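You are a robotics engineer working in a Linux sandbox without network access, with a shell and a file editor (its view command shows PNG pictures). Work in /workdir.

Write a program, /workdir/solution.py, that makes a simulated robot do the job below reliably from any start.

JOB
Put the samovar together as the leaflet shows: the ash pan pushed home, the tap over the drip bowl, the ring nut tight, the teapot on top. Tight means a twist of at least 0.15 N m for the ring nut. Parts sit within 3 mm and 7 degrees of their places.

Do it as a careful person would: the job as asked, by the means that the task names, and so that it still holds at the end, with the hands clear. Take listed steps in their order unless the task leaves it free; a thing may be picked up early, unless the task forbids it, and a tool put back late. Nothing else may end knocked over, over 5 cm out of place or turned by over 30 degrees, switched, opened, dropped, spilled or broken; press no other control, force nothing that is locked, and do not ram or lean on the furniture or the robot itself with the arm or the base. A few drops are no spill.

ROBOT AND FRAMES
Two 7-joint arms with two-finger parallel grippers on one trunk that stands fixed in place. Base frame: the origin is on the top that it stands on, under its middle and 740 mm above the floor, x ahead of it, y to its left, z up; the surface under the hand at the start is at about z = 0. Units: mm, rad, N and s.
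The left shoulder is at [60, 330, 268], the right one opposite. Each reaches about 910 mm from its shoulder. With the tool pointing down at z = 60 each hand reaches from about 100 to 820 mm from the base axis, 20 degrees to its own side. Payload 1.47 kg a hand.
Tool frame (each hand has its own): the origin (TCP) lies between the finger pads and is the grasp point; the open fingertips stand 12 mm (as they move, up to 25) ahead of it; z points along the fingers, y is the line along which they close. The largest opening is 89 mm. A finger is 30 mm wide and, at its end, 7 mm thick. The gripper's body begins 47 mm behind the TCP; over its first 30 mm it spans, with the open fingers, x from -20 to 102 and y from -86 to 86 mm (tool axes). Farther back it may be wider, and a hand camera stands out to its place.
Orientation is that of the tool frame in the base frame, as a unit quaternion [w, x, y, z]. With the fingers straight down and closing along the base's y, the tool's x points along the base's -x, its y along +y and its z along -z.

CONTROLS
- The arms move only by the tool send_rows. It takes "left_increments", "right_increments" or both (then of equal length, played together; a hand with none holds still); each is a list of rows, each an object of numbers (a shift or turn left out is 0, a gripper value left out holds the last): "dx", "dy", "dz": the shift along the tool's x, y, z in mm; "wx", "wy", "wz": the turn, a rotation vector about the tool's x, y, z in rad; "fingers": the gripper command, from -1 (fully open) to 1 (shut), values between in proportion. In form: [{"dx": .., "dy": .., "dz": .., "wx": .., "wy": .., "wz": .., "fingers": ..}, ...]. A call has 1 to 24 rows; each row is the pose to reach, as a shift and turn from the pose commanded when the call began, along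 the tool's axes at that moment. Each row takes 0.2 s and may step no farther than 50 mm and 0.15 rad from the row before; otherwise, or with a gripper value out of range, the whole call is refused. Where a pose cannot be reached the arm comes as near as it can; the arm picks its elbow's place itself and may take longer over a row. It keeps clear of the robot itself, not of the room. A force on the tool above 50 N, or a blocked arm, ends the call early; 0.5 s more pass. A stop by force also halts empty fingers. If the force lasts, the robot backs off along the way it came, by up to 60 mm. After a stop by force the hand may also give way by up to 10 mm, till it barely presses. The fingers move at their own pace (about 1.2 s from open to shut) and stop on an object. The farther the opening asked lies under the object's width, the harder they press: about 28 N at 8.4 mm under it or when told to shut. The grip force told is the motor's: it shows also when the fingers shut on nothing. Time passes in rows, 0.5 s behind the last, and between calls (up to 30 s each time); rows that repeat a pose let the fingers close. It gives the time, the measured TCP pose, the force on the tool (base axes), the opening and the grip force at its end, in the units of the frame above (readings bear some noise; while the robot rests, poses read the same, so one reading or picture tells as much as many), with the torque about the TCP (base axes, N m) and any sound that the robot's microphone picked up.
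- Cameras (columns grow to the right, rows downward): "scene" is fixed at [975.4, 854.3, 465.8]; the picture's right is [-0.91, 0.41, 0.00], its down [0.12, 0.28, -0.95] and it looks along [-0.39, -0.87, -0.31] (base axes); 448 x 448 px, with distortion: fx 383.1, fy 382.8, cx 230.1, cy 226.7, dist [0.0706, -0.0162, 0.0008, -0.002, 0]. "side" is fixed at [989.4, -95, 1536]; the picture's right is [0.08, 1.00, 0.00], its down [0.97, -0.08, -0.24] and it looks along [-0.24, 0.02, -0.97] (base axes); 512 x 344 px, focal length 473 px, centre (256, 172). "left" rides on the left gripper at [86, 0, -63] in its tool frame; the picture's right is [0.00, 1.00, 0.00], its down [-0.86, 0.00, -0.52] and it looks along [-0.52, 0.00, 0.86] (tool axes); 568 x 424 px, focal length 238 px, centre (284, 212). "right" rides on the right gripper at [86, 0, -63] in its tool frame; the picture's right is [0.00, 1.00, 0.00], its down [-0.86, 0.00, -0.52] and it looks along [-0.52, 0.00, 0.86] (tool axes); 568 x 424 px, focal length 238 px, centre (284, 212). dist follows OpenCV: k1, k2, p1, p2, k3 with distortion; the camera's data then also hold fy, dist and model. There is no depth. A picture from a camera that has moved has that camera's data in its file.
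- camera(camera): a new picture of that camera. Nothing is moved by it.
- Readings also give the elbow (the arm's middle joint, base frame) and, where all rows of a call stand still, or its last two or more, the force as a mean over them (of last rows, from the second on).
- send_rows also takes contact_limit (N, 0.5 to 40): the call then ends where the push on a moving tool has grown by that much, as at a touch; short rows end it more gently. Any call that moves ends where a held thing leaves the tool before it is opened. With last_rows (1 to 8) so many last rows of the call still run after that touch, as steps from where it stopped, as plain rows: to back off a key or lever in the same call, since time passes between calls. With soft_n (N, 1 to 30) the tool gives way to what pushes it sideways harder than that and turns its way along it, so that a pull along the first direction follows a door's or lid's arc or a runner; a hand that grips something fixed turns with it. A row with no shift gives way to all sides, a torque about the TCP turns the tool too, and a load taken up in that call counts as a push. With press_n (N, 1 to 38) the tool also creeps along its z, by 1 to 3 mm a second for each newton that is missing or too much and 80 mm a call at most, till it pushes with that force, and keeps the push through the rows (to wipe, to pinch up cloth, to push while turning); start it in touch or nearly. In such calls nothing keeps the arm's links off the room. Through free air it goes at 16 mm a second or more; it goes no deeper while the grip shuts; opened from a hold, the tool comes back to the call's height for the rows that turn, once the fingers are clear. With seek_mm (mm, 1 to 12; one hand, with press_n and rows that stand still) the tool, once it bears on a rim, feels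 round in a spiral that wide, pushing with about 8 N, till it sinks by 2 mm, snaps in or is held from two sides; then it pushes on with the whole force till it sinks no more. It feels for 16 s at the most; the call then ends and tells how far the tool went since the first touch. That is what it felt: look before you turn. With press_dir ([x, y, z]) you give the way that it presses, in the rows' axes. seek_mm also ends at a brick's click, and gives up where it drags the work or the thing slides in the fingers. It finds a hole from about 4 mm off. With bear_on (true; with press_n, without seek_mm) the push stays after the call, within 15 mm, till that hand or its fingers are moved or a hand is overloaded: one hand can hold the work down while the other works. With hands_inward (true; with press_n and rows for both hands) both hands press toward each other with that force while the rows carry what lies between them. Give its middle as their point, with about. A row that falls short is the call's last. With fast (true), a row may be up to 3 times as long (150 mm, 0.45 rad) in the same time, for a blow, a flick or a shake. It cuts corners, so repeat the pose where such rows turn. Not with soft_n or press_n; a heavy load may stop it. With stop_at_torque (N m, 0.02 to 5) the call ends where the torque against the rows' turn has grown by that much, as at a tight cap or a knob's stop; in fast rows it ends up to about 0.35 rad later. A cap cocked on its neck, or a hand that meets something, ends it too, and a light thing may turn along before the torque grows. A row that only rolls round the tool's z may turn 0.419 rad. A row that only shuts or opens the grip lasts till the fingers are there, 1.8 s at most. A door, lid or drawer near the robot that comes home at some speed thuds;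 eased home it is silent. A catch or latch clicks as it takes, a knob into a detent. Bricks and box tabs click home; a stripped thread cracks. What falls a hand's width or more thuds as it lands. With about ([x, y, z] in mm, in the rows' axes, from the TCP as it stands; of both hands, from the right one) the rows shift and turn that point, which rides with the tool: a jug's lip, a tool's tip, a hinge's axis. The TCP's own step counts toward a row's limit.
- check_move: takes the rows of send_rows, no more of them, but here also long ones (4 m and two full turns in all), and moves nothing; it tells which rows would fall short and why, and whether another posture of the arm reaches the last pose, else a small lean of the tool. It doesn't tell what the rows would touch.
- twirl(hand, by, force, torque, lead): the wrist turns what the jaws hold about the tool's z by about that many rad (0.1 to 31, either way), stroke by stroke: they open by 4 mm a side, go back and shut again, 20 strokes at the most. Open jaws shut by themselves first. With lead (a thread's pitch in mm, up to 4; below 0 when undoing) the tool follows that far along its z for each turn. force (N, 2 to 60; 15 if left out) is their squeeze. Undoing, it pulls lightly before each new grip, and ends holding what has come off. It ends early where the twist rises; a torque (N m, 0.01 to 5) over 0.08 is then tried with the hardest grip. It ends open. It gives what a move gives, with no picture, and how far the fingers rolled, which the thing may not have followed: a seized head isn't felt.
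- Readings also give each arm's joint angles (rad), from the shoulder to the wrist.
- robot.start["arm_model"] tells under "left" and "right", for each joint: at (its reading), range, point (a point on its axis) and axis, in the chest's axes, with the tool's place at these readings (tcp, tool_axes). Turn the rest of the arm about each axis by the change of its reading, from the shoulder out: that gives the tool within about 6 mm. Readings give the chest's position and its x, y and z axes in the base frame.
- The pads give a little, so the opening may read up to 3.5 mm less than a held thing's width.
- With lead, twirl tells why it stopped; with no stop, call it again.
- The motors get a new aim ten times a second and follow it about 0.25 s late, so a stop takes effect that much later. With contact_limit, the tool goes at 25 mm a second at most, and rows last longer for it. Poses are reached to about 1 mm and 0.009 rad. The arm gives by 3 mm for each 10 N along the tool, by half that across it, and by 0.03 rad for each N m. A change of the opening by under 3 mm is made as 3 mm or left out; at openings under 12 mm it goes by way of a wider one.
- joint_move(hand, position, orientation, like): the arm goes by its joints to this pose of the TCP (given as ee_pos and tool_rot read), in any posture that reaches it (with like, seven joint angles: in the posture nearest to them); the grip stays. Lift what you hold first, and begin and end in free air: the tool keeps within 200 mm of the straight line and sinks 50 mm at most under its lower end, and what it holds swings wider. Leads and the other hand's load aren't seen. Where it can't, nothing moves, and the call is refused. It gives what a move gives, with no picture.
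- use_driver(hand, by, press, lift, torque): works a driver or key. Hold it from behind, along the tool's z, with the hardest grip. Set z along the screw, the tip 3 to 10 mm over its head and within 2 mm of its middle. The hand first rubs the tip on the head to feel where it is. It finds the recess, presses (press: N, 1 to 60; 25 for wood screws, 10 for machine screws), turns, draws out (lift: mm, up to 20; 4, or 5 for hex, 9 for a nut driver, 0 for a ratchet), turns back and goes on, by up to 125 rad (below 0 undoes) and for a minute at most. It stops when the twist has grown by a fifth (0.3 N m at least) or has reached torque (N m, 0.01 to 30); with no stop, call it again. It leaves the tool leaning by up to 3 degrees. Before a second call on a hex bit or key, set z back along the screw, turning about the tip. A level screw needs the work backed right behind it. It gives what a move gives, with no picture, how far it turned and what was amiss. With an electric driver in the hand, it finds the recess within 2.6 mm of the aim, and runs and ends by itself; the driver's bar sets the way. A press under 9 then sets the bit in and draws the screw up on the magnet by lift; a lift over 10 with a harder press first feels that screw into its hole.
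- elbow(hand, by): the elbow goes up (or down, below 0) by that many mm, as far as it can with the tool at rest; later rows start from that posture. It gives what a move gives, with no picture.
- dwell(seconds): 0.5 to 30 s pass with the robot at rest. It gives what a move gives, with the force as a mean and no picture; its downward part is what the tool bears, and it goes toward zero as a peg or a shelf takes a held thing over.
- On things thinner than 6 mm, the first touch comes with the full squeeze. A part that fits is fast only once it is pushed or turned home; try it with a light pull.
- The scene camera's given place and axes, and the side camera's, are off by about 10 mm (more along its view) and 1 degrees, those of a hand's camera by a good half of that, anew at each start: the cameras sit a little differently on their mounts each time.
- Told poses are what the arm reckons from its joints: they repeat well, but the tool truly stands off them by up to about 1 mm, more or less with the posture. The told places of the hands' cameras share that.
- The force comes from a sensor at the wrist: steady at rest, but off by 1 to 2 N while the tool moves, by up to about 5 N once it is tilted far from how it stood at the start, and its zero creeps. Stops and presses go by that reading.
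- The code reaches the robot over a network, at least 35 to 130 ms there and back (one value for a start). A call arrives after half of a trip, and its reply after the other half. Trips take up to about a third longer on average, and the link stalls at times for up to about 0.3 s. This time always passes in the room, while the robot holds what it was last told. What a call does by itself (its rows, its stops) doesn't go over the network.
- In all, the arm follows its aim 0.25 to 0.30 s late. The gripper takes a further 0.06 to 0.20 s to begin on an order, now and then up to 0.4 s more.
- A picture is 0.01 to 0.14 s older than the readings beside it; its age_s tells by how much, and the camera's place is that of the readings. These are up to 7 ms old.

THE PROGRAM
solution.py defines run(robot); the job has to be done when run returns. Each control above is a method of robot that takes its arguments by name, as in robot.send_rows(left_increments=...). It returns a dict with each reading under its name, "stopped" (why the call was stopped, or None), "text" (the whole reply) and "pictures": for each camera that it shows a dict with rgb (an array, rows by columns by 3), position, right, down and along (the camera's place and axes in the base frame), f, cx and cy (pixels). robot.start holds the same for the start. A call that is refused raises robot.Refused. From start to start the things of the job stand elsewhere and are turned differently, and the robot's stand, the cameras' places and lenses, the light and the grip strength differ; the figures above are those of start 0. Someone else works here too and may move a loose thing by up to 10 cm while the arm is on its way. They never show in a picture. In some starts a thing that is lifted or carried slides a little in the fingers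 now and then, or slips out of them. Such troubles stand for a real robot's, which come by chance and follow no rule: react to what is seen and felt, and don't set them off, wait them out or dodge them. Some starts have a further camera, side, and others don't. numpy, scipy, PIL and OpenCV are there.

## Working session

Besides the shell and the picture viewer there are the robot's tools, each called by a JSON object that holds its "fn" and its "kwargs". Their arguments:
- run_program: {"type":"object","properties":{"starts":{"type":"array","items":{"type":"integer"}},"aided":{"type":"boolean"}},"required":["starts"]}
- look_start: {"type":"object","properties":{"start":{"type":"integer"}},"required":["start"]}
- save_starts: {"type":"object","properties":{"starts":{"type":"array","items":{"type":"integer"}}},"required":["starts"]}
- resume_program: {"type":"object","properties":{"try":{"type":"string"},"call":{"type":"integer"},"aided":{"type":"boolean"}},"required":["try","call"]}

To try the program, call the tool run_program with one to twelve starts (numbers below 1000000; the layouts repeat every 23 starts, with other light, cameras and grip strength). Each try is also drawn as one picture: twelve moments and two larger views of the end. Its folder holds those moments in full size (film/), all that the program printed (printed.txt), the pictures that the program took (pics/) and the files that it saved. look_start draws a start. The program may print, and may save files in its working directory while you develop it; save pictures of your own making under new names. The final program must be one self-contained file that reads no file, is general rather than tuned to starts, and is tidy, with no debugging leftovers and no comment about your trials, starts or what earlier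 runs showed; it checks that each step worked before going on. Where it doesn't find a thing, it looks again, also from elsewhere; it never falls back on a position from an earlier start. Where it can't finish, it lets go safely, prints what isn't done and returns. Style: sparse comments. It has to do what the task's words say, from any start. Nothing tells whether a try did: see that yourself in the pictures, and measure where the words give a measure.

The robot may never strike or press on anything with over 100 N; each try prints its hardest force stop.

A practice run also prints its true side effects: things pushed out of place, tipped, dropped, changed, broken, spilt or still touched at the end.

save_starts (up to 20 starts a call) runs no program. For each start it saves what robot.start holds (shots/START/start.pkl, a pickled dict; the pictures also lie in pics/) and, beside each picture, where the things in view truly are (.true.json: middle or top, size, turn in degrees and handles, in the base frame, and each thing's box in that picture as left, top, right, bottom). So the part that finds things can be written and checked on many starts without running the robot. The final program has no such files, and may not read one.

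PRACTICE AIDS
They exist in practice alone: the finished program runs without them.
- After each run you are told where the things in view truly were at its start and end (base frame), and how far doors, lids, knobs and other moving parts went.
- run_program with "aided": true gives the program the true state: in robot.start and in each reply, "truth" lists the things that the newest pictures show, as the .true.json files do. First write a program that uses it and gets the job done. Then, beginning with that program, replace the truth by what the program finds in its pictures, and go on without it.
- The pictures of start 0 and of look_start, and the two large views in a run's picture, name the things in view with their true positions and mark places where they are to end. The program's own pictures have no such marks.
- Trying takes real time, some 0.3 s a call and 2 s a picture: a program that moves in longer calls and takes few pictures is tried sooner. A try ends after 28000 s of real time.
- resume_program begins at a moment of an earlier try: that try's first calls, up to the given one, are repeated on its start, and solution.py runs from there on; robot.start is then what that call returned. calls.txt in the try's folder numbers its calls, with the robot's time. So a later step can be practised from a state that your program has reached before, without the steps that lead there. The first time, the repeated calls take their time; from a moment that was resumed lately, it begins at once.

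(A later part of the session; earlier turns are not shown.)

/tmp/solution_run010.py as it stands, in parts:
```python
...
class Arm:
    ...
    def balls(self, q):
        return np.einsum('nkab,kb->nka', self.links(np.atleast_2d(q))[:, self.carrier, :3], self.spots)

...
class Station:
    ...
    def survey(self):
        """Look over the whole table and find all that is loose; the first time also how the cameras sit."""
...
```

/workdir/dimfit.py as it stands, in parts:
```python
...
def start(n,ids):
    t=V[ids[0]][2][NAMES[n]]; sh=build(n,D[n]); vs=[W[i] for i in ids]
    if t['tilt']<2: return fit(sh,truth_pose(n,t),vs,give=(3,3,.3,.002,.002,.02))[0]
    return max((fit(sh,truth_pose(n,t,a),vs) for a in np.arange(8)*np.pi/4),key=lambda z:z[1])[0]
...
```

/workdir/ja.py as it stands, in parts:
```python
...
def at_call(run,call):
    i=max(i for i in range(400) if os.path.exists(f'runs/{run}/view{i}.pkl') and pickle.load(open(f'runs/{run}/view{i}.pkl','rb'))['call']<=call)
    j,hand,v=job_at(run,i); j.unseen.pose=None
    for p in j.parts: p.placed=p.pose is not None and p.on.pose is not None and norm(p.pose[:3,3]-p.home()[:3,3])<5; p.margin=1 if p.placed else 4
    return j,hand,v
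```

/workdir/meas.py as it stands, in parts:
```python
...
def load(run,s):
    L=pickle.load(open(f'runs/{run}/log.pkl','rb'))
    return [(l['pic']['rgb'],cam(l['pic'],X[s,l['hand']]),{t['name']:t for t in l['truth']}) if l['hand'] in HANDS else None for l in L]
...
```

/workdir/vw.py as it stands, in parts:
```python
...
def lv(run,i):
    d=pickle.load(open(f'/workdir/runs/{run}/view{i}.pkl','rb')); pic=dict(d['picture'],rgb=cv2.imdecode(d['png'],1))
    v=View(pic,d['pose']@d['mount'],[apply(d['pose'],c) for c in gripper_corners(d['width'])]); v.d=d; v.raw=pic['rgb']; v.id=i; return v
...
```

```bash
cd /workdir; cat src/i_job.py; cat devtail.py; cat lg.sh
```

```text
# ---------------------------------------------------------------- the job

HELD = 2, 2, 2, .08, .08, .08
STANDING = 3, 3, .3, .002, .002, .01
SEATED = 3, 3, .4, .004, .004, .1
NUDGES = [0 * UP] * 2 + [ring_points(r, 0, 2.4 * k) for k, r in enumerate(np.linspace(1.2, 4, 10))]
TRIES = 8
TIGHT = .2


def apart(A, B):
    return norm(A[:3, 3] - B[:3, 3]), norm(turn_of(A[:3, :3] @ B[:3, :3].T))


class Job(Station):
    """Taking, putting and checking the parts."""

    # taking

    def choose(self, part, place, entry):
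        with self.as_if_parked():
            choice = self.plan.transfer(part, place, entry)
        if choice is None:
            raise Setback(f'no grip for the {part.name}')
        return choice

    def fetch(self, part, place, entry):
        """Lift the part with a grip that suits the place; returns the hand."""
        views = self.inspect(part, self.use(self.choose(part, place, entry)[0]))
        hand, T, grip = self.choose(part, place, entry)
        self.go_to(self.use(hand), backed(T, BACK))
        hand.grip(part.opening)
        view = hand.look()
        pose, match = self.settle(part, views + [view], part.pose)
        fresh = self.refit(part, [view], (1, 1, 1, .02, .02, .02), pose, blurs=FINE)[1]
        planned, T = T, pose @ inv(part.pose) @ T
        if min(match, fresh) < GOOD or np.any(np.greater(apart(T, planned), (4, .15))):
            raise Setback(f'the {part.name} has moved')
        part.pose = pose
        self.grasp(part, hand, T, grip)
        for height, pace in (15, 5), (45, 12):
            hand.move(raised(hand.pose, height), pace)
            hand.check_grip()
        self.check_load(hand, hand.look())
        return hand

    def grasp(self, part, hand, T, grip):
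        part.tried.append(T[:3, :3])
        if not (hand.move(backed(T, 35), contact_limit=8) and hand.move(T, 5, contact_limit=6)):
            hand.move(backed(T, BACK))
            raise Setback(f'the fingers met something at the {part.name}')
        hand.grip(part.width - part.squeeze)
        if abs(hand.width - part.width + 1.5) > 3.5:
            hand.grip(part.opening)
            hand.move(backed(T, BACK))
            raise Setback(f'the grip missed the {part.name}')
        hand.load, hand.hold, hand.held = part, hand.width, inv(hand.pose) @ T @ inv(grip)
        hand.held[1, 3] -= (hand.held @ grip)[1, 3]

    def check_load(self, hand, view):
        """Update how the load sits in the fingers."""
        hand.check_grip()
        part = hand.load
        T, match = self.refit(part, [view], HELD, hand.pose @ hand.held, blurs=WIDE)
        if match < SURE:
            starts = [raised(hand.pose @ frame(R=about_y(swing)) @ hand.held, -slide)
                      for swing, slide in product((0, -.2, .2, -.4, .4), (0, 8))]
            slid = best_fit(self.refit(part, [view], HELD, start, blurs=WIDE) for start in starts[1:])
            T, match = slid if slid[1] > match + .08 else (T, match)
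        if match < .22:
            raise Setback(f'the {part.name} has shifted in the fingers')
        hand.held, part.pose = inv(hand.pose) @ T, T

    # putting

    def carry(self, hand, place, entry):
        """Bring the load over the start of its way in; returns the pose it is to get."""
        twins, cost = self.plan.puts(hand, hand.load, place, entry, inv(hand.held)[None])
        q, _ = hand.arm.solve(raised(shifted(twins, entry), HOVER) @ inv(hand.held))
        cost = cost[:, 0] + .3 * abs(q - hand.q).max(1)
        if not np.isfinite(cost.min()):
            raise Setback(f'the {hand.load.name} cannot be put with this grip')
        self.go(hand, q[cost.argmin()])
        return twins[cost.argmin()]

    def sight(self, part, views, focus):
        """The correction to the pose of the samovar, without the part, that these views give near `focus`."""
        group = [other for other in self.assembly() if other is not part]
        M, match = fit(bodies(group), views, bodies(self.plan.known(self.board, *group)), STANDING, focus=focus)
        if match < .12 and len(self.assembly()) < 5:
            raise self.base.missed('is not where it was')
        return M if match > GOOD else np.eye(4)

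    def sight_in(self, hand, goal, entry):
        view = hand.look()
        self.check_load(hand, view)
        return self.sight(hand.load, [view], goal[:3, 3] + entry) @ goal

    def feed(self, hand, goal, entry, start):
        """Move the load by feel from `start` on its way in to the goal; if it sticks, try again beside that."""
        part, way, seen = hand.load, unit(entry), goal
        float_by, beyond = (1.5 * UP, 2) if way[2] == 0 else (0 * UP, 0 if part.drop else 3)
        for nudge in NUDGES:
            hand.move(shifted(seen, start + 2 * UP + nudge) @ inv(hand.held), 5, contact_limit=5)
            hand.check_grip()
            hand.move(shifted(seen, float_by + nudge - beyond * way) @ inv(hand.held), 10, contact_limit=part.push)
            hand.check_grip()
            if ((hand.pose @ hand.held)[:3, 3] - seen[:3, 3]) @ way < part.short:
                hand.let_go()
                return
            hand.move(shifted(seen, entry + (2 + 4 * way[2]) * UP + nudge) @ inv(hand.held), 10)
            seen, start = self.sight_in(hand, goal, entry), entry
        hand.move(raised(hand.pose, HOVER), 8)
        raise Setback(f'the {part.name} will not go in')

    @contextmanager
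    def placing(self, hand):
        """What leaves the fingers on its way in counts as placed until a look says otherwise."""
        part, part.placed = hand.load, False
        try:
            yield
        except Setback:
            if hand.load:
                raise
        part.placed, part.lost, part.margin = True, False, 1
        part.pose = part.nearest_home()

    def insert(self, hand):
        place, entry = hand.load.lead_in()
        seen = goal = self.carry(hand, place, entry)
        with self.placing(hand):
            for height in (HOVER, 8):
                hand.move(shifted(seen, entry + height * UP) @ inv(hand.held), 8, contact_limit=8)
                seen = self.sight_in(hand, goal, entry)
            self.feed(hand, seen, entry, entry)

    def set_down(self, hand, spot):
        goal = self.carry(hand, spot, 0 * UP)
        with suppress(Setback):
            self.check_load(hand, hand.look())
        if hand.load and hand.move(raised(goal, 8) @ inv(hand.held), 8, contact_limit=6):
            hand.move(raised(goal, -4) @ inv(hand.held), 4, contact_limit=5)
        if hand.load:
            hand.let_go()

    def put_away(self, hand):
        """Get rid of the load: on a free spot if there is one, else on what lies below."""
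        part = hand.load
        spots = islice(self.plan.free_spots(part, self.board, self.base.pose[:3, 3]), 60)
        grip = inv(hand.held)[None]
        for spot in islice((T for T in spots if np.isfinite(self.plan.puts(hand, part, T, 0 * UP, grip)[1]).any()), 3):
            with suppress(Setback):
                self.set_down(hand, spot)
            if not hand.load:
                return
        lowest = apply(hand.pose @ hand.held, part.shape.skin)[:, 2].min()
        hand.move(raised(hand.pose, -lowest), 10, contact_limit=5)
        hand.let_go().lost = True

    # checking

    def measure(self, part):
        """Look at a placed part; tells whether it sits as it should."""
        views = self.views_of(part, self.hand_at_work())
        M = self.sight(part, views, part.centre())
        for other in self.assembly():
            other.pose = M @ other.pose
        home, entry = part.nearest_home(), part.home()[:3, :3] @ part.entry
        part.pose, match = self.refit(part, views, SEATED, home)
        steps = np.arange(0, norm(entry) + 1, 12) if match < SURE else [0]
        T, loose_match = best_fit(self.refit(part, views, FREE, shifted(home, s * unit(entry))) for s in steps)
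        if loose_match > match + .08:
            part.pose, match = T, loose_match
        if match < GOOD:
            part.placed, part.margin = False, 4
            raise part.missed('is not in its place')
        distance, angle = apart(part.pose, part.nearest_home())
        return distance < part.leeway and angle < rad(4.5)

    def adjust(self, part):
        """Take a part that sits badly and put it right."""
        hand, T, grip = self.choose(part, part.pose, 0 * UP)
        self.go_to(self.use(hand), backed(T, BACK))
        hand.grip(part.opening)
        goal, entry = raised(part.nearest_home(), part.drop), part.lead_in()[1]
        depth = max((part.pose[:3, 3] - goal[:3, 3]) @ unit(entry), 0)
        self.grasp(part, hand, T, grip)
        with self.placing(hand):
            hand.move(raised(hand.pose, 2), 2)
            self.feed(hand, goal, entry, depth * unit(entry))

    def confirm(self, part):
        for _ in range(2):
            if self.measure(part):
                return
            self.adjust(part)
        if not self.measure(part):
            if apart(part.pose, part.nearest_home())[0] > 5:
                raise Setback(f'the {part.name} will not sit in its place')
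            self.doubts.append(f'the {part.name} sits a little off its place')

    def tighten(self, nut):
        T = np.array([nut.home() @ G for G in pinches((0, 0, 11), 12, nut.width, range(0, 360, 30), [0])])
        with self.as_if_parked():
            cost = np.array([self.plan.rate_takes(hand, nut, T) for hand in self.hands])
        if not np.isfinite(cost.min()):
            raise Setback('the ring nut is out of reach')
        hand, T = self.use(self.hands[cost.min(1).argmin()]), T[cost.min(0).argmin()]
        self.go_to(hand, backed(T, BACK))
        hand.grip(nut.width + 12)
        try:
            view = hand.look()
            nut.pose = raised(nut.home(), 6)
            M = self.sight(nut, [view], nut.centre())
            hand.move(M @ T, 8, contact_limit=6)
            hand.grip(nut.width - 4)
            if abs(hand.width - nut.width + 1) > 2.5:
                nut.placed = False
                raise nut.missed('is not on the chimney')
            if not any(hand.twirl(TIGHT + .05) and hand.resists(nut.width, TIGHT) for _ in range(6)):
                raise Setback('the ring nut will not get tight')
        finally:
            hand.grip(nut.width + 12)
            hand.back_off()
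        nut.pose = nut.home()

    # making way

    def set_aside(self, part, wanted):
        """Move the part to a free spot where the test `wanted` passes."""
        with self.as_if_parked():
            takes, pose = [self.plan.takes(hand, part) for hand in self.hands], part.pose
            for spot in islice(self.plan.free_spots(part, self.board, self.base.pose[:3, 3]), 80):
                if self.plan.transfer(part, spot, 0 * UP, takes):
                    part.pose = spot
                    suits, part.pose = wanted(), pose
                    if suits:
                        break
            else:
                raise Setback(f'no spot for the {part.name}')
        hand = self.fetch(part, spot, 0 * UP)
        self.set_down(hand, spot)
        part.tried = []
        self.inspect(part, hand)

    def make_way(self, part):
        """Move one thing that keeps the part from going straight to its place; tells whether there was one."""
        plan, loose = self.plan, [p for p in self.loose() if p is not part and p.pose is not None]
        with self.as_if_parked():
            if plan.transfer(part, *part.lead_in()):
                return False
            test = next((partial(can, part) for can in (plan.can_put, plan.can_take) if not can(part)), None)
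            blockers = test and plan.blockers(test, loose)
        if test is None:
            self.set_aside(part, lambda: plan.transfer(part, *part.lead_in()))
        elif blockers:
            self.set_aside(blockers[0], partial(plan.without, blockers[1:], test))
        elif len(self.assembly()) == 1 and test.func == plan.can_put:
            self.set_aside(self.base, partial(plan.without, loose, lambda: all(map(plan.can_put, self.parts[:2]))))
        else:
            self.inspect(part, self.hand_near(part.centre()))
            raise Setback(f'the {part.name} is out of reach')
        return True

    # the steps

    def recover(self, wanted):
        """Empty the hands and find what has been lost."""
        for hand in self.hands:
            if hand.load:
                self.put_away(hand)
        if self.base.lost:
            placed = self.assembly()[1:]
            for part in placed:
                part.pose = None
            self.search(self.base)
            for part in placed:
                part.pose = part.home()
        for part in self.loose():
            if part.lost and (part is wanted or part.pose is not None):
                self.search(part)

    def mount(self, part):
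        self.recover(part)
        if not part.placed:
            for _ in range(5):
                if not self.make_way(part):
                    break
            self.insert(self.fetch(part, *part.lead_in()))
        if part.name == 'ring nut':
            self.tighten(part)
        self.confirm(part)

    def finish(self):
        for hand in self.hands:
            if hand.load:
                self.put_away(hand)
        for hand in self.hands:
            with suppress(Setback):
                self.park(hand)


def persist(step, *args):
    for _ in range(TRIES - 1):
        with suppress(Setback):
            return step(*args)
    return step(*args)


def run(robot):
    job = Job(robot)
    left = list(job.parts)
    try:
        persist(job.survey)
        while left:
            persist(job.mount, left[0])
            left.pop(0)
    except Setback as setback:
        print(f'Stopped: {setback}. Not done: {", ".join(part.name for part in left)}.')
    job.finish()
    for doubt in job.doubts:
        print(f'In doubt: {doubt}.')


# ---- development only
import pickle,time,functools,traceback
np.set_printoptions(precision=1,suppress=True,linewidth=200)
TN={'samovar base':('samovar base',(42.2,0,128)),'ash pan':('ash pan',(0,16.7,17)),'drip bowl':('drip bowl',(0,0,16)),'sealing ring':('sealing ring',(0,0,4)),'samovar tank':('samovar tank',(23,0,59)),'tap key':('tap key',(0,0,26)),'tank lid':('tank lid',(0,0,15)),'ring nut':('ring nut',(0,0,9)),'crown':('samovar crown',(0,0,20)),'teapot':('small teapot',(0,0,33)),'infuser':('tea infuser',(0,0,23)),'teapot lid':('teapot lid',(0,0,21.5)),'leaflet':('samovar leaflet',(0,0,132.5))}
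LOGF=open('log.txt','w'); TRUTH={}; FRESH={}; ST=dict(t=0,n=0,pic=0,job=None); T0=time.time()
def log(*a): print(f"{ST['t']:.0f}s#{ST['n']}",*a,file=LOGF,flush=True)
def tpose(name,t,board=None):
    c=np.array(t['centre'],float); d=0
    if board is not None and t['tilt']>2:
        l=apply(inv(board),c); d=(0 if l[0]>0 else np.pi) if abs(l[0])-165>abs(l[1])-430 else np.sign(l[1])*np.pi/2
    R=turn(rad(t['tilt'])*np.array([-np.sin(d),np.cos(d),0]))@about_z(rad(t['yaw']-90))
    return frame(c-R@TN[name][1],R)
class Proxy:
    def __init__(s,r):
        s.r=r; s.start=r.start; s.Refused=r.Refused
        for t in r.start.get('truth') or []: TRUTH[t['name']]=t
    def __getattr__(s,k):
        def f(**kw):
            ST['n']+=1
            try: r=getattr(s.r,k)(**kw)
            except s.Refused as e: log('  REFUSED',k,e,kw if k=='joint_move' else ''); raise
            ST['t']=r.get('time_s',ST['t'])
            if k=='camera':
                FRESH.clear()
                for t in r.get('truth') or []: TRUTH[t['name']]=FRESH[t['name']]=t
                r['pictures'][kw['camera']]['truth']=dict(FRESH)
                return r
            h=kw.get('hand') or ('left' if 'left_increments' in kw else 'right'); rows=kw.get(h+'_increments')
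            if h+'_ee_pos' in r:
                d=np.array([rows[-1].get(a,0) for a in('dx','dy','dz')]) if rows else ''
                x=' qerr %.2f'%abs(np.array(r[h+'_joint angles'])-kw['like']).max() if 'like' in kw else ''
                log('  ',h[0],k[:5],d,{a:b for a,b in kw.items() if a not in('hand','position','orientation','like',h+'_increments')} or '','at',np.array(r[h+'_ee_pos']),'F',np.array(r[h+'_force']),'w',r[h+'_width'],r[h+'_grasp_force'],x,r['stopped'] or '',np.round(r[h+'_joint angles'],2).tolist() if r['stopped'] and k=='joint_move' else '',*[l for l in r['text'].split('\n') if 'sound' in l.lower() or 'heard' in l.lower()])
            if k in('twirl',) or 'stop_at_torque' in kw: log('    TEXT',r[h+'_wrist_torque'],r['text'][r['text'].find('chest axes'):][60:].replace('\n',' | '))
            return r
        return f
_view=Hand.view
def view(s,picture):
    v=_view(s,picture); pose=tool_pose(picture); v.id=ST['pic']; ST['pic']+=1; j=ST['job']
    pickle.dump(dict(picture={k:picture[k] for k in('f','cx','cy')},png=cv2.imencode('.png',picture['rgb'])[1],pose=pose,mount=s.mount,width=s.width,hand=s.name,truth=picture.get('truth'),call=ST['n'],poses={t.name:t.pose for t in j.plan.things},load=s.load and s.load.name,held=s.held),open(f'view{v.id}.pkl','wb'))
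    return v
Hand.view=view
def versus(part,T):
    t=TRUTH.get(TN.get(part.name,[0])[0])
    if not t: return ''
    e=(np.degrees(yaw_of(T))+90-t['yaw']+180/part.turns)%(360/part.turns)-180/part.turns
    return f"err {apply(T,TN[part.name][1])-t['centre']} tilt {np.degrees(tilt_of(T)):.1f}/{t['tilt']}"+(f" yaw {e:.1f}" if part.turns<ROUND else '')+('' if t['name'] in FRESH else ' (old)')
_refit=Job.refit
def refit(s,part,views,*a,**k):
    T,m=_refit(s,part,views,*a,**k); ST.get('quiet') or log('   fit',part.name,[v.id for v in views],f'm={m:.2f}',T[:3,3],versus(part,T)); return T,m
Job.refit=refit
_fit=fit
def fit(*a,**k):
    r=_fit(*a,**k); ST['m']=r[1]; return r
_sight=Job.sight
def sight(s,part,views,focus):
    M=_sight(s,part,views,focus); log('   sight',f"m={ST['m']:.2f}",apply(M,focus)-focus,'yaw %.1f'%np.degrees(yaw_of(M)),versus(part.on,M@part.on.pose)); return M
Job.sight=sight
_measure=Job.measure
def measure(s,part):
    r=_measure(s,part); t=TRUTH.get(TN[part.name][0]); o=TRUTH.get(TN[part.on.name][0]); h=part.nearest_home()
    log('   MEASURED',part.name,r,h[:3,:3].T@(part.pose[:3,3]-h[:3,3]),'ang %.1f'%np.degrees(apart(part.pose,h)[1]),*(['true',h[:3,:3].T@(tpose(part.name,t)[:3,3]-apply(tpose(part.on.name,dict(o,tilt=0)),part.at)),t['tilt'],versus(part,part.pose)] if t and o else [])); return r
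Job.measure=measure
_interpret=Job.interpret
def interpret(s,*a):
    ST['quiet']=1
    try: _interpret(s,*a)
    finally: ST['quiet']=0
    for p in [s.board,s.leaflet,s.base]+s.loose(): log('   found',p.name,*(['NONE'] if p.pose is None else [p.pose[:3,3],'yaw %.0f tilt %.0f'%(np.degrees(yaw_of(p.pose)),np.degrees(tilt_of(p.pose))),versus(p,p.pose)]))
Job.interpret=interpret
def quietly(name,after):
    f=getattr(Job,name)
    def g(s,*a,**k):
        q=ST.get('quiet'); ST['quiet']=1
        try: r=f(s,*a,**k)
        finally: ST['quiet']=q
        if not q: after(r,*a)
        return r
    setattr(Job,name,g)
quietly('settle',lambda r,p,vs,st:log('   settle',p.name,[v.id for v in vs],f'm={r[1]:.2f}',r[0][:3,3],versus(p,r[0])))
quietly('find',lambda r,ps,*a:[log('   find',p.name,*(['NONE'] if p.pose is None else [p.pose[:3,3],'tilt %.0f'%np.degrees(tilt_of(p.pose)),versus(p,p.pose)])) for p in ps])
def traced(cls,name):
    f=getattr(cls,name)
    def g(s,*a,**k):
        log(name,*[x.name for x in a if hasattr(x,'name')],f'(real {time.time()-T0:.0f} cpu {time.process_time():.0f})')
        try: return f(s,*a,**k)
        except Setback as e:
            if not hasattr(e,'told'): e.told=1; log('SETBACK',name,e); ST.setdefault('sb',[]).append(f"{ST['n']}:{e}")
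            raise
    setattr(cls,name,g)
for n in 'mount fetch grasp insert feed set_down put_away set_aside tighten inspect survey search adjust measure'.split():
    if hasattr(Job,n): traced(Job,n)
_init=Job.__init__
def init(s,robot): _init(s,robot); ST['job']=s
Job.__init__=init
def report(job):
    b=TRUTH.get('samovar base')
    for p in job.parts if b else []:
        t=TRUTH.get(TN[p.name][0])
        if t: log('REL',p.name,apply(inv(tpose('samovar base',b)),tpose(p.name,t)[:3,3]),'yaw',t['yaw']-b['yaw'],'tilt',t['tilt'])
_run=run
def run(robot):
    robot=Proxy(robot)
    try: _run(robot)
    except Exception: log(traceback.format_exc()); print(traceback.format_exc()[-400:])
    report(ST['job']); log('END',ST.get('sb'))
#!/bin/bash
# lg.sh run from to : compact log
awk -v a="$2" -v b="$3" '{split($1,x,"#"); n=x[2]+0} n>=a && n<=b' runs/$1/log.txt | grep -v "^[^ ]*    [lr] joint .*qerr [0-9.]* *$" | sed -E "s/ +/ /g; s/\[ /[/g; s/ \]/]/g; s/'contact_limit'/c/; s/send_ //; s/stopped in row ([0-9]+) \([a-z ]+\): (.{25}).*(heard.*)?/STOP\1 \2 \3/; s/\(real.*//; s/samovar //" | cut -c1-${4:-170}
```

```bash
cd /workdir; cat vw.py ja.py ts.py bm0.py bm.py idx.py cal.py; ls runs; du -sh runs; df -h /workdir | tail -1
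```

```text
import glob,pickle,sys,json,os,time
for f in sorted(glob.glob('/workdir/src/[a-z]_*.py')): exec(compile(open(f).read(),f,'exec'))
np.set_printoptions(precision=1,suppress=True,linewidth=170)
TN={'samovar base':('samovar base',(42.2,0,128)),'ash pan':('ash pan',(0,16.7,17)),'drip bowl':('drip bowl',(0,0,16)),'sealing ring':('sealing ring',(0,0,4)),'samovar tank':('samovar tank',(23,0,59)),'tap key':('tap key',(0,0,26)),'tank lid':('tank lid',(0,0,15)),'ring nut':('ring nut',(0,0,9)),'crown':('samovar crown',(0,0,20)),'teapot':('small teapot',(0,0,33)),'infuser':('tea infuser',(0,0,23)),'teapot lid':('teapot lid',(0,0,21.5)),'leaflet':('samovar leaflet',(0,0,132.5))}
def tpose(name,t,board=None):
    c=np.array(t['centre'],float); d=0
    if board is not None and t['tilt']>2:
        l=apply(inv(board),c); d=(0 if l[0]>0 else np.pi) if abs(l[0])-165>abs(l[1])-430 else np.sign(l[1])*np.pi/2
    R=turn(rad(t['tilt'])*np.array([-np.sin(d),np.cos(d),0]))@about_z(rad(t['yaw']-90))
    return frame(c-R@TN[name][1],R)
_b,_p=make_parts(); PARTS={p.name:p for p in [_b,*_p,*make_fixtures()]}
def P(n): return [p for k,p in PARTS.items() if k==n or k.endswith(' '+n) or (n=='cap' and k=='teapot lid')][0]
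def lv(run,i):
    d=pickle.load(open(f'/workdir/runs/{run}/view{i}.pkl','rb')); pic=dict(d['picture'],rgb=cv2.imdecode(d['png'],1))
    v=View(pic,d['pose']@d['mount'],[apply(d['pose'],c) for c in gripper_corners(d['width'])]); v.d=d; v.raw=pic['rgb']; v.id=i; return v
def tp(v,n): p=P(n); return tpose(p.name,v.d['truth'][TN[p.name][0]])
def zoom(v,c,span,over=(),size=400,step=2.5,up=True):
    u=v.project(np.array(c,float)); k=size/(span*v.focal/apply(v.back,c)[2])
    d=v.project(np.array(c,float)+UP)-u; a=-np.pi/2-np.arctan2(d[1],d[0]) if up and norm(d)*norm(v.eye-c)/v.focal>.3 else 0
    A=k*np.array([[np.cos(a),-np.sin(a)],[np.sin(a),np.cos(a)]]); M=np.c_[A,size/2-A@u]
    im=cv2.warpAffine((255*(v.raw/255)**.7).astype(np.uint8),M,(size,size),flags=cv2.INTER_CUBIC)
    for sh,T in over:
        p,t,w=sh.outline(apply(inv(T),v.eye),step)
        for q,b in zip(v.project(apply(T,p))@A.T+M[:,2],w): cv2.circle(im,(int(q[0]+.5),int(q[1]+.5)),1,(0,255,0) if b==1 else (0,255,255),-1)
    cv2.putText(im,str(getattr(v,'id','')),(3,14),0,.5,(255,0,255)); return im
def sheet(ims,cols=4,fn='/workdir/v/a.png'):
    cols=min(cols,len(ims)); ims=ims+[ims[0]*0]*(-len(ims)%cols); cv2.imwrite(fn,np.vstack([np.hstack(ims[i:i+cols]) for i in range(0,len(ims),cols)])[...,::-1])
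SURVEYS=['008_start1016','008_start1027','008_start1030']+[os.path.basename(r) for r in sorted(glob.glob('/workdir/runs/009*'))]
def survey(run):
    views=[lv(run,i) for i in range(14 if run<'010' else 16)]; T={}
    for v in views: T.update(v.d['truth'] or {})
    for t in T.values(): t.setdefault('tilt',0)
    d=T['turkish delight box']['centre']; board=frame([d[0]+294,d[1]-285,0])
    poses={n:tpose(n,T[k[0]],board) for n,k in TN.items() if k[0] in T}; poses['board']=board
    return views,poses,T
def closeups(name,runs=None,maxd=260,loose=True):
    """(run,i,dist,elev) of logged views that show the part near"""
    out=[]; p=P(name)
    for r in runs or sorted(glob.glob('/workdir/runs/008*')):
        r=os.path.basename(r)
        for i in range(14,400):
            f=f'/workdir/runs/{r}/view{i}.pkl'
            if not os.path.exists(f): break
            d=pickle.load(open(f,'rb')); t=(d['truth'] or {}).get(TN[p.name][0])
            if not t or t.get('tilt',0)>1 or (loose and t['centre'][2]>75): continue
            C=d['pose']@d['mount']; c=apply(inv(C),t['centre'])
            if norm(c)<maxd and abs(c[0])<.7*c[2] and -.6*c[2]<c[1]<.2*c[2] and d['load']!=p.name: out.append((r,i,round(norm(c)),round(np.degrees(np.arcsin(unit(C[:3,3]-t['centre'])[2])))))
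    return out
from vw import *
class R:
    Refused=KeyError
    def __init__(s): s.start=pickle.load(open('shots/0/start.pkl','rb'))
def job_at(run,i):
    v=lv(run,i); j=Job(R())
    for t in j.plan.things: t.pose=v.d['poses'].get(t.name)
    for h in j.hands:
        h.pose=v.d['pose'] if h.name==v.d['hand'] else j.rest(h); h.q=h.arm.solve(h.pose)[0][0]
        if h.name==v.d['hand']:
            hand=h; h.width=v.d['width']; h.held=v.d['held']; h.load=next((t for t in j.plan.things if t.name==v.d['load']),None)
    return j,hand,v
def at_call(run,call):
    i=max(i for i in range(400) if os.path.exists(f'runs/{run}/view{i}.pkl') and pickle.load(open(f'runs/{run}/view{i}.pkl','rb'))['call']<=call)
    j,hand,v=job_at(run,i); j.unseen.pose=None
    for p in j.parts: p.placed=p.pose is not None and p.on.pose is not None and norm(p.pose[:3,3]-p.home()[:3,3])<5; p.margin=1 if p.placed else 4
    return j,hand,v
from ja import *
def errs(p,T):
    t=T.get(TN[p.name][0])
    if p.pose is None: return 'NONE'
    if not t: return '?'
    e=apply(p.pose,TN[p.name][1])-t['centre']; y=(np.degrees(yaw_of(p.pose))+90-t['yaw']+180/p.turns)%(360/p.turns)-180/p.turns
    return f"{norm(e):.0f}"+(f"/t{np.degrees(tilt_of(p.pose))-t['tilt']:.0f}" if abs(np.degrees(tilt_of(p.pose))-t['tilt'])>4 else '')+(f"/y{y:.0f}" if p.turns<ROUND and abs(y)>4 else '')
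if __name__=='__main__':
  for run in sys.argv[1:]:
    views,poses,T=survey(run); j=Station(R()); t0=time.time(); RT={}
    _r=j.rated
    def rated(part,*a):
        f=_r(part,*a); RT[part.name+('F' if a[-1] else '')]=f; return f
    j.rated=rated
    j.interpret(views,True); out=[]
    for p in [j.leaflet,j.base]+j.parts:
        r=[x[0] for x in RT.get(p.name,[])+RT.get(p.name+'F',[]) if x[1] is p.pose]; o=[x[0] for x in RT.get(p.name,[]) if x[1] is not p.pose]
        out.append(f"{p.name.split()[-1][:4] if p.name!='teapot lid' else 'cap'} {errs(p,T)}"+(f"({100*r[0]:.0f},{100*max(o+[0]):.0f})" if r else '')+('F' if p.name+'F' in RT else ''))
    print(run[9:],int(run[9:])%23,*out,round(time.time()-t0),flush=True)
from vw import *
import re
C=[]
for f in sorted(glob.glob('runs/009*/log.txt')+glob.glob('runs/01[0-9]*/log.txt')+glob.glob('runs/0[2-9]*/log.txt')):
    run=f.split('/')[1]; D=[]
    for i in range(500):
        g=f'runs/{run}/view{i}.pkl'
        if not os.path.exists(g): break
        d=pickle.load(open(g,'rb')); d.pop('png'); D.append(d)
    for i,d in enumerate(D):
        if d['load'] and not D[i-1]['load'] and i+2<len(D) and D[i+1]['load']==D[i+2]['load']==d['load'] and d['load']!='samovar base':
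            p=P(d['load']); T=D[i+2]['truth'] or {}; on=p.on
            if TN[p.name][0] not in T: continue
            j=next((k for k in (i+2,i+1,i+3,i+4,i+5) if k<len(D) and TN[on.name][0] in (D[k]['truth'] or {})),None)
            if j is None or D[i+2]['poses'].get(on.name) is None: continue
            t=T[TN[p.name][0]]; o=D[j]['truth'][TN[on.name][0]]
            if norm((tpose(p.name,t)[:3,3]-apply(tpose(on.name,dict(o,tilt=0)),p.at+p.entry))[:2])>25: continue
            C.append(dict(run=run,i=i,part=p.name,t=t,o=o))
pickle.dump(C,open('bm.pkl','wb'))
import collections; print(len(C),collections.Counter(c['part'] for c in C),collections.Counter(c['run'][:3] for c in C))
from ja import *
import collections
C=pickle.load(open('bm.pkl','rb'))
J=Job(R()); J.unseen.pose=None
def setup(c,phys=False):
    vs=[lv(c['run'],c['i']+k) for k in range(3)]; j=J; hand=j.hands[0]
    for t in j.plan.things: t.pose=vs[1].d['poses'].get(t.name)
    j.unseen.pose=None
    part=next(p for p in j.parts if p.name==c['part']); k=j.parts.index(part)
    for n,p in enumerate(j.parts): p.placed=n<k
    hand.load=part; hand.held=vs[0].d['held'].copy(); hand.hold=0
    if phys:
        dz=12-j.base.pose[2,3]
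        for p in j.assembly(): p.pose=upright(p.pose[:3,3]+dz*UP,yaw_of(p.pose)) if p is j.base else upright([*p.pose[:2,3],p.home()[2,3]],yaw_of(p.pose))
        T=vs[0].d['poses'][part.name]; low=apply(T,part.shape.skin)[:,2].min()
        hand.held=inv(vs[0].d['pose'])@raised(vs[0].d['pose']@hand.held,(12*(low>6)-low) if low<16 else 0)
    return j,hand,part,vs
def at(hand,v): hand.pose=v.d['pose']; hand.width=v.d['width']
def score(c,part,heldT,onT):
    tip=np.array([0,-32,0.]) if part.name=='ash pan' else np.zeros(3)
    t=tpose(part.name,dict(c['t'],tilt=0)); o=tpose(part.on.name,dict(c['o'],tilt=0))
    if c['t']['tilt']>2: tip=np.array(TN[part.name][1],float)
    if part.turns>1: tip=np.array([0,0,TN[part.name][1][2]])
    e=(apply(heldT,tip)-apply(t,tip))-(apply(onT,part.at)-apply(o,part.at))
    if part.name=='ash pan': e=(e@o[:3,0])*o[:3,0]
    return e
def bench(est,parts=None,show=2.2,**kw):
    E=collections.defaultdict(list)
    for c in C:
        if parts and not any(c['part'].endswith(p) for p in parts): continue
        try: e=est(c,**kw)
        except Setback: e=np.array([9.,9,9])
        E[c['part']].append((norm(e[:2]),c['run'][-4:],c['i']+2))
    for p,v in E.items():
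        a=np.array([x[0] for x in v]); print(f"{p:13s} n={len(a)} med {np.median(a):.2f} mean {np.minimum(a,4).mean():.2f} ",*[f"{r}/{i}:{e:.1f}" for e,r,i in v if e>show])
    print('ALL %.3f'%np.mean([min(x[0],4) for v in E.values() for x in v]),flush=True)
def current(c,phys=False):
    j,hand,part,vs=setup(c,phys); place,entry=part.lead_in()
    for v in vs: at(hand,v); j.check_load(hand,v)
    M=j.sight(part,vs[2:],place[:3,3]+entry)
    return score(c,part,part.pose,M@part.on.pose)
def blind(c,phys=False):
    j,hand,part,vs=setup(c,phys); at(hand,vs[2])
    return score(c,part,hand.pose@hand.held,part.on.pose)
if __name__=='__main__':
    bench(blind,show=4); bench(current); bench(current,phys=True)
from vw import *
IDX=[]
for r in sorted(glob.glob('runs/010*')):
    r=os.path.basename(r)
    for i in range(16,500):
        f=f'/workdir/runs/{r}/view{i}.pkl'
        if not os.path.exists(f): break
        d=pickle.load(open(f,'rb')); d.pop('png'); d['run'],d['i']=r,i; IDX.append(d)
pickle.dump(IDX,open('idx.pkl','wb')); print(len(IDX))
from vw import *
IDX=pickle.load(open('idx.pkl','rb'))
def pick(name,point,maxd,n,cond=lambda d:True,held=False,seed=0):
    """[(view, pose, occluders)] of close views of that point of the part"""
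    p=P(name); out=[]
    for d in IDX:
        t=(d['truth'] or {}).get(TN[p.name][0])
        if not t or d['poses'].get(p.name) is None or not cond(d) or (d['load']==p.name)!=held or t.get('tilt',0)>(3 if held else 1): continue
        T=tpose(p.name,dict(t,tilt=0))
        if held: T=shifted(d['pose']@d['held'],0)
        if norm(apply(T,TN[p.name][1])-t['centre'])>3.5 or norm(apply(d['poses'][p.name],TN[p.name][1])-t['centre'])>4 and not held: continue
        c=apply(inv(d['pose']@d['mount']),apply(T,point))
        if c[2]>0 and abs(c[0])<.9*c[2] and -.7*c[2]<c[1]<.6*c[2] and norm(c)<maxd: out.append((d,T))
    rng=np.random.default_rng(seed); out=[out[k] for k in rng.permutation(len(out))[:n]]; res=[]
    for d,T in out:
        v=lv(d['run'],d['i']); oth=[(PARTS[k].shape,d['pose']@d['held'] if k==d['load'] else S) for k,S in d['poses'].items() if S is not None and k in PARTS and k not in(p.name,'board')]
        oth=[(s,S) for s,S in oth if norm(apply(S,s.centre)-apply(T,point))<s.radius+maxd]
        v.held=held; res.append([v,T,oth])
    return res
def sc(sh,data,b):
    f=t=0
    for v,T,oth in data:
        p,ta,w=v.outline(sh,T,oth)
        if len(p): f+=w@v.edges(p,ta,b)[2]; t+=w.sum()
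    return f,t
def repose(sh,data,give,blurs):
    for row in data:
        v,T,oth=row; row[1]=fit([(sh,T)],[v],oth,(1.5,1.5,.7,.02,.02,.02) if v.held else give,blurs)[0]@T
def calibrate(build,d,data,give=(2,2,.3,.002,.002,.01),passes=((1.6,.5),(1.1,.5),(.9,.25),(.8,.25))):
    mk=lambda d:Shape(30,a=build(**d)); d=dict(d); d0=dict(d)
    repose(mk(d),data,give,(3,2,1.3))
    for b,st in passes:
        def val(d):
            f,t=sc(mk(d),data,b); return f-.3*t-.1*len(data)*sum((d[k]-d0[k])**2 for k in d)
        best=val(d)
        for k in d:
            for sg in(1,-1):
                moved=False
                while True:
                    e=dict(d); e[k]+=sg*st; x=val(e)
                    if x>best+.3: best,d,moved=x,e,True
                    else: break
                if moved: break
        repose(mk(d),data,give,(1.3,.8)); f,t=sc(mk(d),data,.8); print(d,round(f/t,3),flush=True)
    return mk(d)
def gallery(sh,data,point,span,n=6,size=400,cols=3):
    ims=[]
    for v,T,oth in data[:n]:
        v2=zoom(v,apply(T,point),span,[(sh,T)],size=size,step=span/22); ims.append(v2)
    sheet(ims,cols)
003_start0
004_start17
005_start0
005_start12
005_start21
005_start7
006_start13
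006_start4
007_start1016
007_start1027
007_start1030
008_start1016
008_start1027
008_start1030
009_start1012
009_start1013
009_start1014
009_start1017
009_start1019
009_start1021
009_start1023
009_start1026
009_start1031
009_start1033
010_start2070
010_start2071
010_start2073
010_start2075
010_start2077
010_start2079
010_start2080
010_start2084
010_start2088
010_start2089
010_start2090
010_start2092
011_start2073
012_start2073
013_start2080
014_start2088
1.7G	runs
/dev/vda        252G  3.3G   78G   4% /
```

```bash
cd /workdir; for r in 013_start2080 014_start2088; do echo == $r; grep -n "soft_n" runs/$r/log.txt | head -3 | cut -c1-60; ./lg.sh $r 0 400 210 | head -42; done; grep -h "blocked" runs/010_start2077/log.txt | head -2 | cut -c1-420; grep -h "blocked" runs/010_start2079/log.txt | head -1 | cut -c1-420
```

```text
== 013_start2080
== 014_start2088
675s#126    r send_ [ 4.8 -0.6  0.9] {'contact_limit': 5} at [ 653.1 -122.1   64. ] F [ 0.   0.  -1.4] w 57.1 24.5  stopped in row 16 (right hand): the arm was blocked; the commanded pose is now the measured one 
677s#127    r send_ [-1.2 -0.2  6.5] {'contact_limit': 6} at [ 652.2 -118.8   71.1] F [ 0.5 -0.2 -2.8] w 57.1 24.6  stopped in row 2 (right hand): the arm was blocked (upper arm on something outside); the commanded pose is now the measured one 
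848s#188    r joint   at [ 652.7 -404.4  121. ] F [ 0.1  0.  -0.7] w 20.0 0.1  qerr 0.06 stopped (right hand): the arm was blocked (hand on something outside); the commanded pose is now the measured one [-0.22, 0.39, 0.02, 2.34, -0.25, -0.4, 0.08]grep: runs/013_start2080/log.txt: No such file or directory
awk: fatal: cannot open file `runs/013_start2080/log.txt' for reading: No such file or directory
grep: runs/014_start2088/log.txt: No such file or directory
awk: fatal: cannot open file `runs/014_start2088/log.txt' for reading: No such file or directory
```

```bash
cd /workdir; for r in 012_start2073 013_start2080 014_start2088; do echo == $r; ls runs/$r; cut -c1-200 runs/$r/printed.txt | head -36; done; ./lg.sh 010_start2077 112 130 190
```

```text
== 012_start2073
calls.txt
film
film.png
pics
printed.txt
solution.py
[ 553.7 -133.6  291.7] ([554.0, -134.0, 274.0], 1)
0 0 {'soft_n': 1, 'contact_limit': 6} [0.1 0.2 2.2] [ -0.8  -0.2 -42.4] [ 0.1  0.  -0. ] [0.1, -0.6, 0.2]  ([553.0, -135.0, 231.0], 1)
0 0 {'soft_n': 2, 'contact_limit': 6} [0.4 0.8 2.4] [-0.3  0.1 -5.9] [-0.3 -0.3  0. ] [0.4, -0.1, -0.2] stopped in row 5 (right hand): the force on the tool changed ([553.0, -134.0, 268.0], 3)
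2 0 {'soft_n': 1, 'contact_limit': 6} [2.  0.1 2.9] [ 1.3  0.2 -3.8] [ 0.3 -0.1  0. ] [0.0, 0.0, 0.3] stopped in row 5 (right hand): the force on the tool changed ([555.0, -134.0, 270.0], 4)
-2 0 {'soft_n': 1, 'contact_limit': 6} [-1.3 -0.4  1.9] [ -2.1  -0.1 -42.4] [ 0.3 -0.3  0. ] [0.6, -0.3, -0.4]  ([552.0, -134.0, 231.0], 3)
0 2 {'soft_n': 1, 'contact_limit': 6} [-0.1  1.8  1.9] [-0.4  1.9 -4.7] [-0.4 -0.1  0. ] [0.1, -0.3, 0.5] stopped in row 5 (right hand): the force on the tool changed ([553.0, -133.0, 269.0], 4)
0 -2 {'soft_n': 1, 'contact_limit': 6} [-0.2 -2.2  1.4] [ -0.3  -1.2 -42.2] [ 0.4  0.6 -0. ] [-1.4, -0.7, 0.1]  ([553.0, -135.0, 231.0], 4)
== 013_start2080
calls.txt
film
film.png
pics
printed.txt
solution.py
[ 497.3 -178.4  296.4] ([499.0, -175.0, 278.0], 3)
0 0 {'soft_n': 1, 'contact_limit': 6} [0.2 0.2 1.6] [  1.1   0.2 -28.4] [-0.1 -0.6  0. ] [3.9, 1.6, 1.0]  ([500.0, -175.0, 249.0], 0)
0 0 {'soft_n': 2, 'contact_limit': 6} [0.8 0.7 2.4] [ -1.4   1.2 -28.1] [-0.2  0.1 -0.1] [-0.3, 3.4, -2.6] stopped in row 12 (right hand): the force on the tool change ([497.0, -174.0, 249.0], 0)
2 0 {'soft_n': 1, 'contact_limit': 6} [ 1.8 -0.1  1.5] [  0.2  -0.1 -21.4] [-0.2 -0.2 -0.3] [-1.5, -0.8, -18.9] stopped in row 11 (right hand): the force on the tool change ([499.0, -175.0, 254.0], 2)
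-2 0 {'soft_n': 1, 'contact_limit': 6} [-1.9 -0.1  1.4] [ -3.7  -1.1 -20.5] [ 0.3 -0.2 -0.3] [-0.9, -0.9, -19.2] stopped in row 10 (right hand): the force on the tool change ([495.0, -176.0, 254.0], 2
0 2 {'soft_n': 1, 'contact_limit': 6} [-0.3  2.6  2.7] [ -1.2   1.4 -20.8] [ 0.  -0.4  0. ] [-1.0, -0.4, -18.8] stopped in row 10 (right hand): the force on the tool change ([497.0, -174.0, 254.0], 2)
0 -2 {'soft_n': 1, 'contact_limit': 6} [-0.3 -2.2  2. ] [ -1.4  -3.  -20.1] [ 0.2 -0.3 -0. ] [-1.2, -0.5, -19.8] stopped in row 10 (right hand): the force on the tool change ([497.0, -178.0, 254.0], 2
== 014_start2088
calls.txt
film
film.png
pics
printed.txt
solution.py
[ 720.7 -235.1  376.5] ([651.0, -191.0, 317.0], 1)
0 0 {'soft_n': 1, 'contact_limit': 6} [-0.9  0.6  1.6] [-0.7  0.3  0.5] [-0.3 -0.6  0. ] [1.6, 0.0, -6.0] stopped in row 2 (right hand): the force on the tool changed ([651.0, -190.0, 317.0], 1)
0 0 {'soft_n': 2, 'contact_limit': 6} [ 0.3 -0.1  1.3] [-0.1  0.4 -9.9] [-0.3 -0.3  0.1] [0.9, -0.4, -6.3] stopped in row 3 (right hand): the force on the tool changed ([651.0, -190.0, 307.0], 1)
2 0 {'soft_n': 1, 'contact_limit': 6} [ 1.7 -0.1  0.5] [ 2.5  0.4 -7.9] [0.3 0.3 0. ] [0.1, -0.1, -6.2] stopped in row 3 (right hand): the force on the tool changed ([653.0, -190.0, 310.0], 1)
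-2 0 {'soft_n': 1, 'contact_limit': 6} [-0.9 -0.5  1.9] [ -1.6  -1.4 -48.3] [-0.6 -0.3 -0.1] [1.3, 0.3, -5.8] stopped in row 8 (right hand): the force on the tool changed ([651.0, -191.0, 267.0], 2)
0 2 {'soft_n': 1, 'contact_limit': 6} [ 0.3  0.5 -0.3] [  1.4   2.7 -84.8] [ 0.3 -0.1 -0.2] [0.3, -0.8, -7.3] stopped in row 12 (right hand): the force on the tool change ([652.0, -189.0, 231.0], 1)
0 -2 {'soft_n': 1, 'contact_limit': 6} [ 0.1 -0.3  2.3] [ 0.  -1.  -0.9] [ 0.7 -0.3 -0.1] [0.1, 0.4, -6.1] stopped in row 2 (right hand): the force on the tool changed ([652.0, -190.0, 314.0], 1)
651s#112 r [1.8 0.1 8.1] {c: 6} at [654.2 -127.5 62.4] F [0.9 0.1 0.3] w 57.1 25.5 STOP2 the force on the tool cha 
652s#113 r [0 0 0] at [654.2 -127.5 62.3] F [0.4 -0.2 -0.1] w 67.2 0.0 
653s#114 r [-0.1 0.3 -25.] at [653.1 -133.7 86.5] F [0.1 -0.2 -0.4] w 67.2 0.0 
655s#115 r [-0.1 0.6 -45.] at [650.3 -146.5 129.8] F [0.3 -0.1 -0.4] w 67.2 0.1 
655s#115 measure drip bowl 
659s#119 sight m=0.51 [1.7 1.4 -0.4] yaw -0.1 err [-1.2 0.8 -0.] tilt 0.2/0 yaw -0.3
659s#119 fit drip bowl [34, 35] m=0.47 [654.2 -124.9 19.8] err [-0.9 1.2 -2.2] tilt 0.1/6
659s#119 fit drip bowl [34, 35] m=0.63 [654.9 -127.4 22.4] err [0.1 0.1 0.3] tilt 5.3/6
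659s#119 MEASURED drip bowl False [2.7 1.6 2.8] ang 5.3 true [1. -0.8 2.6] 6 err [0.1 0.1 0.3] tilt 5.3/6
659s#119 adjust drip bowl 
664s#121 r [0 0 0] at [671.4 -131. 131.3] F [0.1 -0.1 -0.4] w 79.2 0.1 
664s#121 grasp drip bowl right 
666s#122 r [0. 0.2 34.9] {c: 8} at [664.4 -127.7 97.2] F [0.4 -0.2 -0.5] w 79.2 0.2 
668s#123 r [-0. -0.4 35.] {c: 6} at [656.7 -124.9 62.8] F [0.2 -0.4 -0.8] w 79.2 0.1 
670s#124 r [0 0 0] at [656.9 -124.9 63.1] F [0.5 -0.2 -0.1] w 57.1 25.0 
672s#125 r [0.4 -0.2 -1.9] at [657.1 -125.7 65.] F [0.3 -0.1 -1.1] w 57.1 25.2 
672s#125 feed right 
675s#126 r [4.8 -0.6 0.9] {c: 5} at [653.1 -122.1 64.] F [0. 0. -1.4] w 57.1 24.5 STOP16 the arm was blocked; the  
677s#127 r [-1.2 -0.2 6.5] {c: 6} at [652.2 -118.8 71.1] F [0.5 -0.2 -2.8] w 57.1 24.6 STOP2 the arm was blocked (uppe 
677s#128 r [1.5 -3.5 2.4] at [653.3 -121.2 73.7] F [0.3 0. -1.1] w 57.1 25.4 STOP2 the arm was blocked (uppe 
677s#129 fit drip bowl [36] m=0.65 [654.8 -123. 33.7] err [-0.5 -0. 0.6] tilt 4.6/6
677s#129 sight m=0.57 [0. 0.1 0.1] yaw 0.3 err [-1.2 0.5 0.] tilt 0.2/0 yaw 0.1
679s#130 r [-0.9 0.6 9.1] {c: 5} at [650.3 -119.2 89.7] F [0. 0. -1.1] w 57.1 25.5 STOP1 the arm was blocked (uppe 
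```

```bash
cd /workdir; ls runs/010_start2077/film | head -20; sed -n 120,128p runs/010_start2077/calls.txt | cut -c1-200; grep -E "found|^[0-9]+s#12[01] " runs/010_start2077/log.txt | head -8 | cut -c1-200; cat > t.py <<'E'
from ja import *
for i in (33,35,36):
    v=lv('010_start2077',i); print(v.d['call'],v.d['pose'][:3,3],v.d['pose'][:3,:3].round(2).tolist())
j,h,v=at_call('010_start2077',129); print(h.q.round(2)*10, h.arm.balls(h.q)[0]); print(v.d['truth'].keys()); 
vs,poses,T=survey('010_start2077'); print(T['samovar leaflet'])
E
python3 t.py
```

```text
00_0s.png
01_22s.png
02_42s.png
03_149s.png
04_253s.png
05_412s.png
06_522s.png
07_679s.png
08_802s.png
09_995s.png
10_1195s.png
11_1445s.png
120 662.6 s joint_move
121 664.0 s send_rows
122 666.2 s send_rows
123 668.5 s send_rows
124 670.3 s send_rows
125 671.5 s send_rows
126 675.1 s send_rows
127 676.6 s send_rows
128 677.4 s send_rows
45s#35    found board [ 580.  -124.7   -1.2] yaw 0 tilt 0 
45s#35    found leaflet [166.2 -56.7 114.4] yaw 180 tilt 102 err [ 42.7 322.3 -46.8] tilt 102.3/0 yaw -170.2
45s#35    found samovar base [ 550.3 -124.8   11.4] yaw 0 tilt 0 err [-0.6  0.6 -0.5] tilt 0.1/0 yaw 0.4
45s#35    found ash pan [594.7  20.1  11.7] yaw -0 tilt 0 err [-0.2 -0.2 -0.3] tilt 0.0/0 yaw -0.2
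45s#35    found drip bowl [746.6  28.1  11.7] yaw 2 tilt 33 err [ 0.3 -0.8  1.2] tilt 32.9/34
45s#35    found sealing ring [ 747.4 -218.5   11.5] yaw -1 tilt 24 err [0.  0.5 0.1] tilt 23.6/22
45s#35    found samovar tank [ 490.9 -339.6   11.8] yaw 0 tilt 0 err [ 0.8  0.5 -0.2] tilt 0.0/0 yaw 0.1
45s#35    found tap key [ 468.6 -187.2   12.1] yaw 126 tilt 0 err [0.6 0.8 0.1] tilt 0.0/0 yaw 0.1
110 [ 652.3 -127.7   69.9] [[-0.02, -1.0, 0.02], [-0.97, 0.02, 0.23], [-0.23, -0.02, -0.97]]
119 [ 653.3 -124.7  135.8] [[0.85, 0.5, -0.18], [0.49, -0.87, -0.1], [-0.21, -0.0, -0.98]]
129 [ 653.6 -120.5   73.5] [[-0.73, -0.66, -0.15], [-0.63, 0.74, -0.22], [0.26, -0.07, -0.96]]
[ 4.   9.3 -0.1 10.7 -1.4 13.7 28.6] [[ 126.3 -301.9  321.9]
 [ 170.6 -283.2  357.8]
 [ 213.  -265.3  379.7]
 [ 257.3 -246.9  390.6]
 [ 305.  -227.   401.7]
 [ 348.1 -208.8  437.9]
 [ 416.5 -180.5  431.4]
 [ 475.4 -156.5  402.2]
 [ 534.3 -132.5  373. ]
 [ 584.8 -111.9  347.9]
 [ 623.5  -96.1  328.7]
 [ 693.2  -62.8  326.4]
 [ 684.9  -74.9  273.4]
 [ 677.8  -85.2  228.1]]
dict_keys(['samovar base', 'ash pan', 'drip bowl', 'sealing ring', 'samovar tank', 'tap key', 'tank lid', 'samovar crown', 'small teapot', 'tea infuser', 'teapot lid', 'ring nut', 'samovar board'])
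{'name': 'samovar leaflet', 'centre': [253.0, -379.0, 133.0], 'size': [420.0, 193.0, 265.0], 'yaw': 80.0, 'tilt': 0, 'foot_top_z': [0.0, 265.0]}
```

```bash
cd /workdir; for r in runs/010*; do echo ${r#runs/010_start} $(tail -1 $r/log.txt | cut -c1-330); done; grep -n "SETBACK" runs/010_start2070/log.txt | head -8;  python3 -c "
import pickle;s=pickle.load(open('shots/0/start.pkl','rb'));print(s['arm_model']['left']['range'])"
```

```text
2070 1508s#531 END ['103:the ash pan will not go in', '115:the ash pan is not where it was', '136:no clear way for the arm', '276:the sealing ring will not go in', '326:the sealing ring was not found', '360:the sealing ring was not found', '394:the sealing ring was not found', '428:the sealing ring was not found', '462:the sealing ri
2071 695s#107 l send_ [ 0.2 -0. 0. ] {'contact_limit': 8} at [549.7 13.5 75. ] F [-0.1 -0.6 -0.8] w 15.7 25.8
2073 1430s#451 END ['252:the grip missed the ring nut', '256:the ring nut is not where it was', '260:no clear way for the arm', '281:the ring nut slipped out']
2075 1341s#455 END ['49:no clear way for the arm', '245:the ring nut has moved', '253:the ring nut has moved', '261:the ring nut has moved', '335:the teapot is not where it was', '425:the teapot lid has moved']
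2077 1445s#590 END ['174:the drip bowl will not go in', '197:the drip bowl slipped out', '280:the samovar tank cannot be put with this grip', '387:the ring nut is not where it was', '479:the teapot slipped out']
2079 863s#196 END ['137:the fingers met something at the samovar tank', '146:the fingers met something at the samovar tank', '155:the fingers met something at the samovar tank', '188:the arm was stopped on its way', '189:the arm was stopped on its way', '190:the arm was stopped on its way', '191:the arm was stopped on its way', '192:
2080 1201s#401 END None
2084 933s#223 END ['74:no clear way for the arm', '94:no clear way for the arm', '114:no clear way for the arm', '134:no clear way for the arm', '154:no clear way for the arm', '174:no clear way for the arm', '194:no clear way for the arm', '214:no clear way for the arm']
2088 1539s#580 END ['52:the samovar base slipped out', '397:the ring nut slipped out']
2089 616s#114 set_down right (real 13096 cpu 1339)
2090 1331s#425 END ['98:the drip bowl has moved', '230:the tank lid slipped out']
2092 1340s#449 END ['73:the drip bowl has moved', '315:the teapot slipped out', '336:the teapot has shifted in the fingers']
123:494s#103 SETBACK feed the ash pan will not go in
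140:665s#115 SETBACK inspect the ash pan is not where it was
166:758s#136 SETBACK insert no clear way for the arm
351:961s#276 SETBACK feed the sealing ring will not go in
400:1028s#326 SETBACK search the sealing ring was not found
434:1101s#360 SETBACK search the sealing ring was not found
468:1174s#394 SETBACK search the sealing ring was not found
502:1250s#428 SETBACK search the sealing ring was not found
[[-3.05433, 3.05433], [-2.02458, 2.05949], [-3.05433, 3.05433], [-0.05236, 3.15905], [-3.05433, 3.05433], [-1.65806, 3.10669], [-3.05433, 3.05433]]
```

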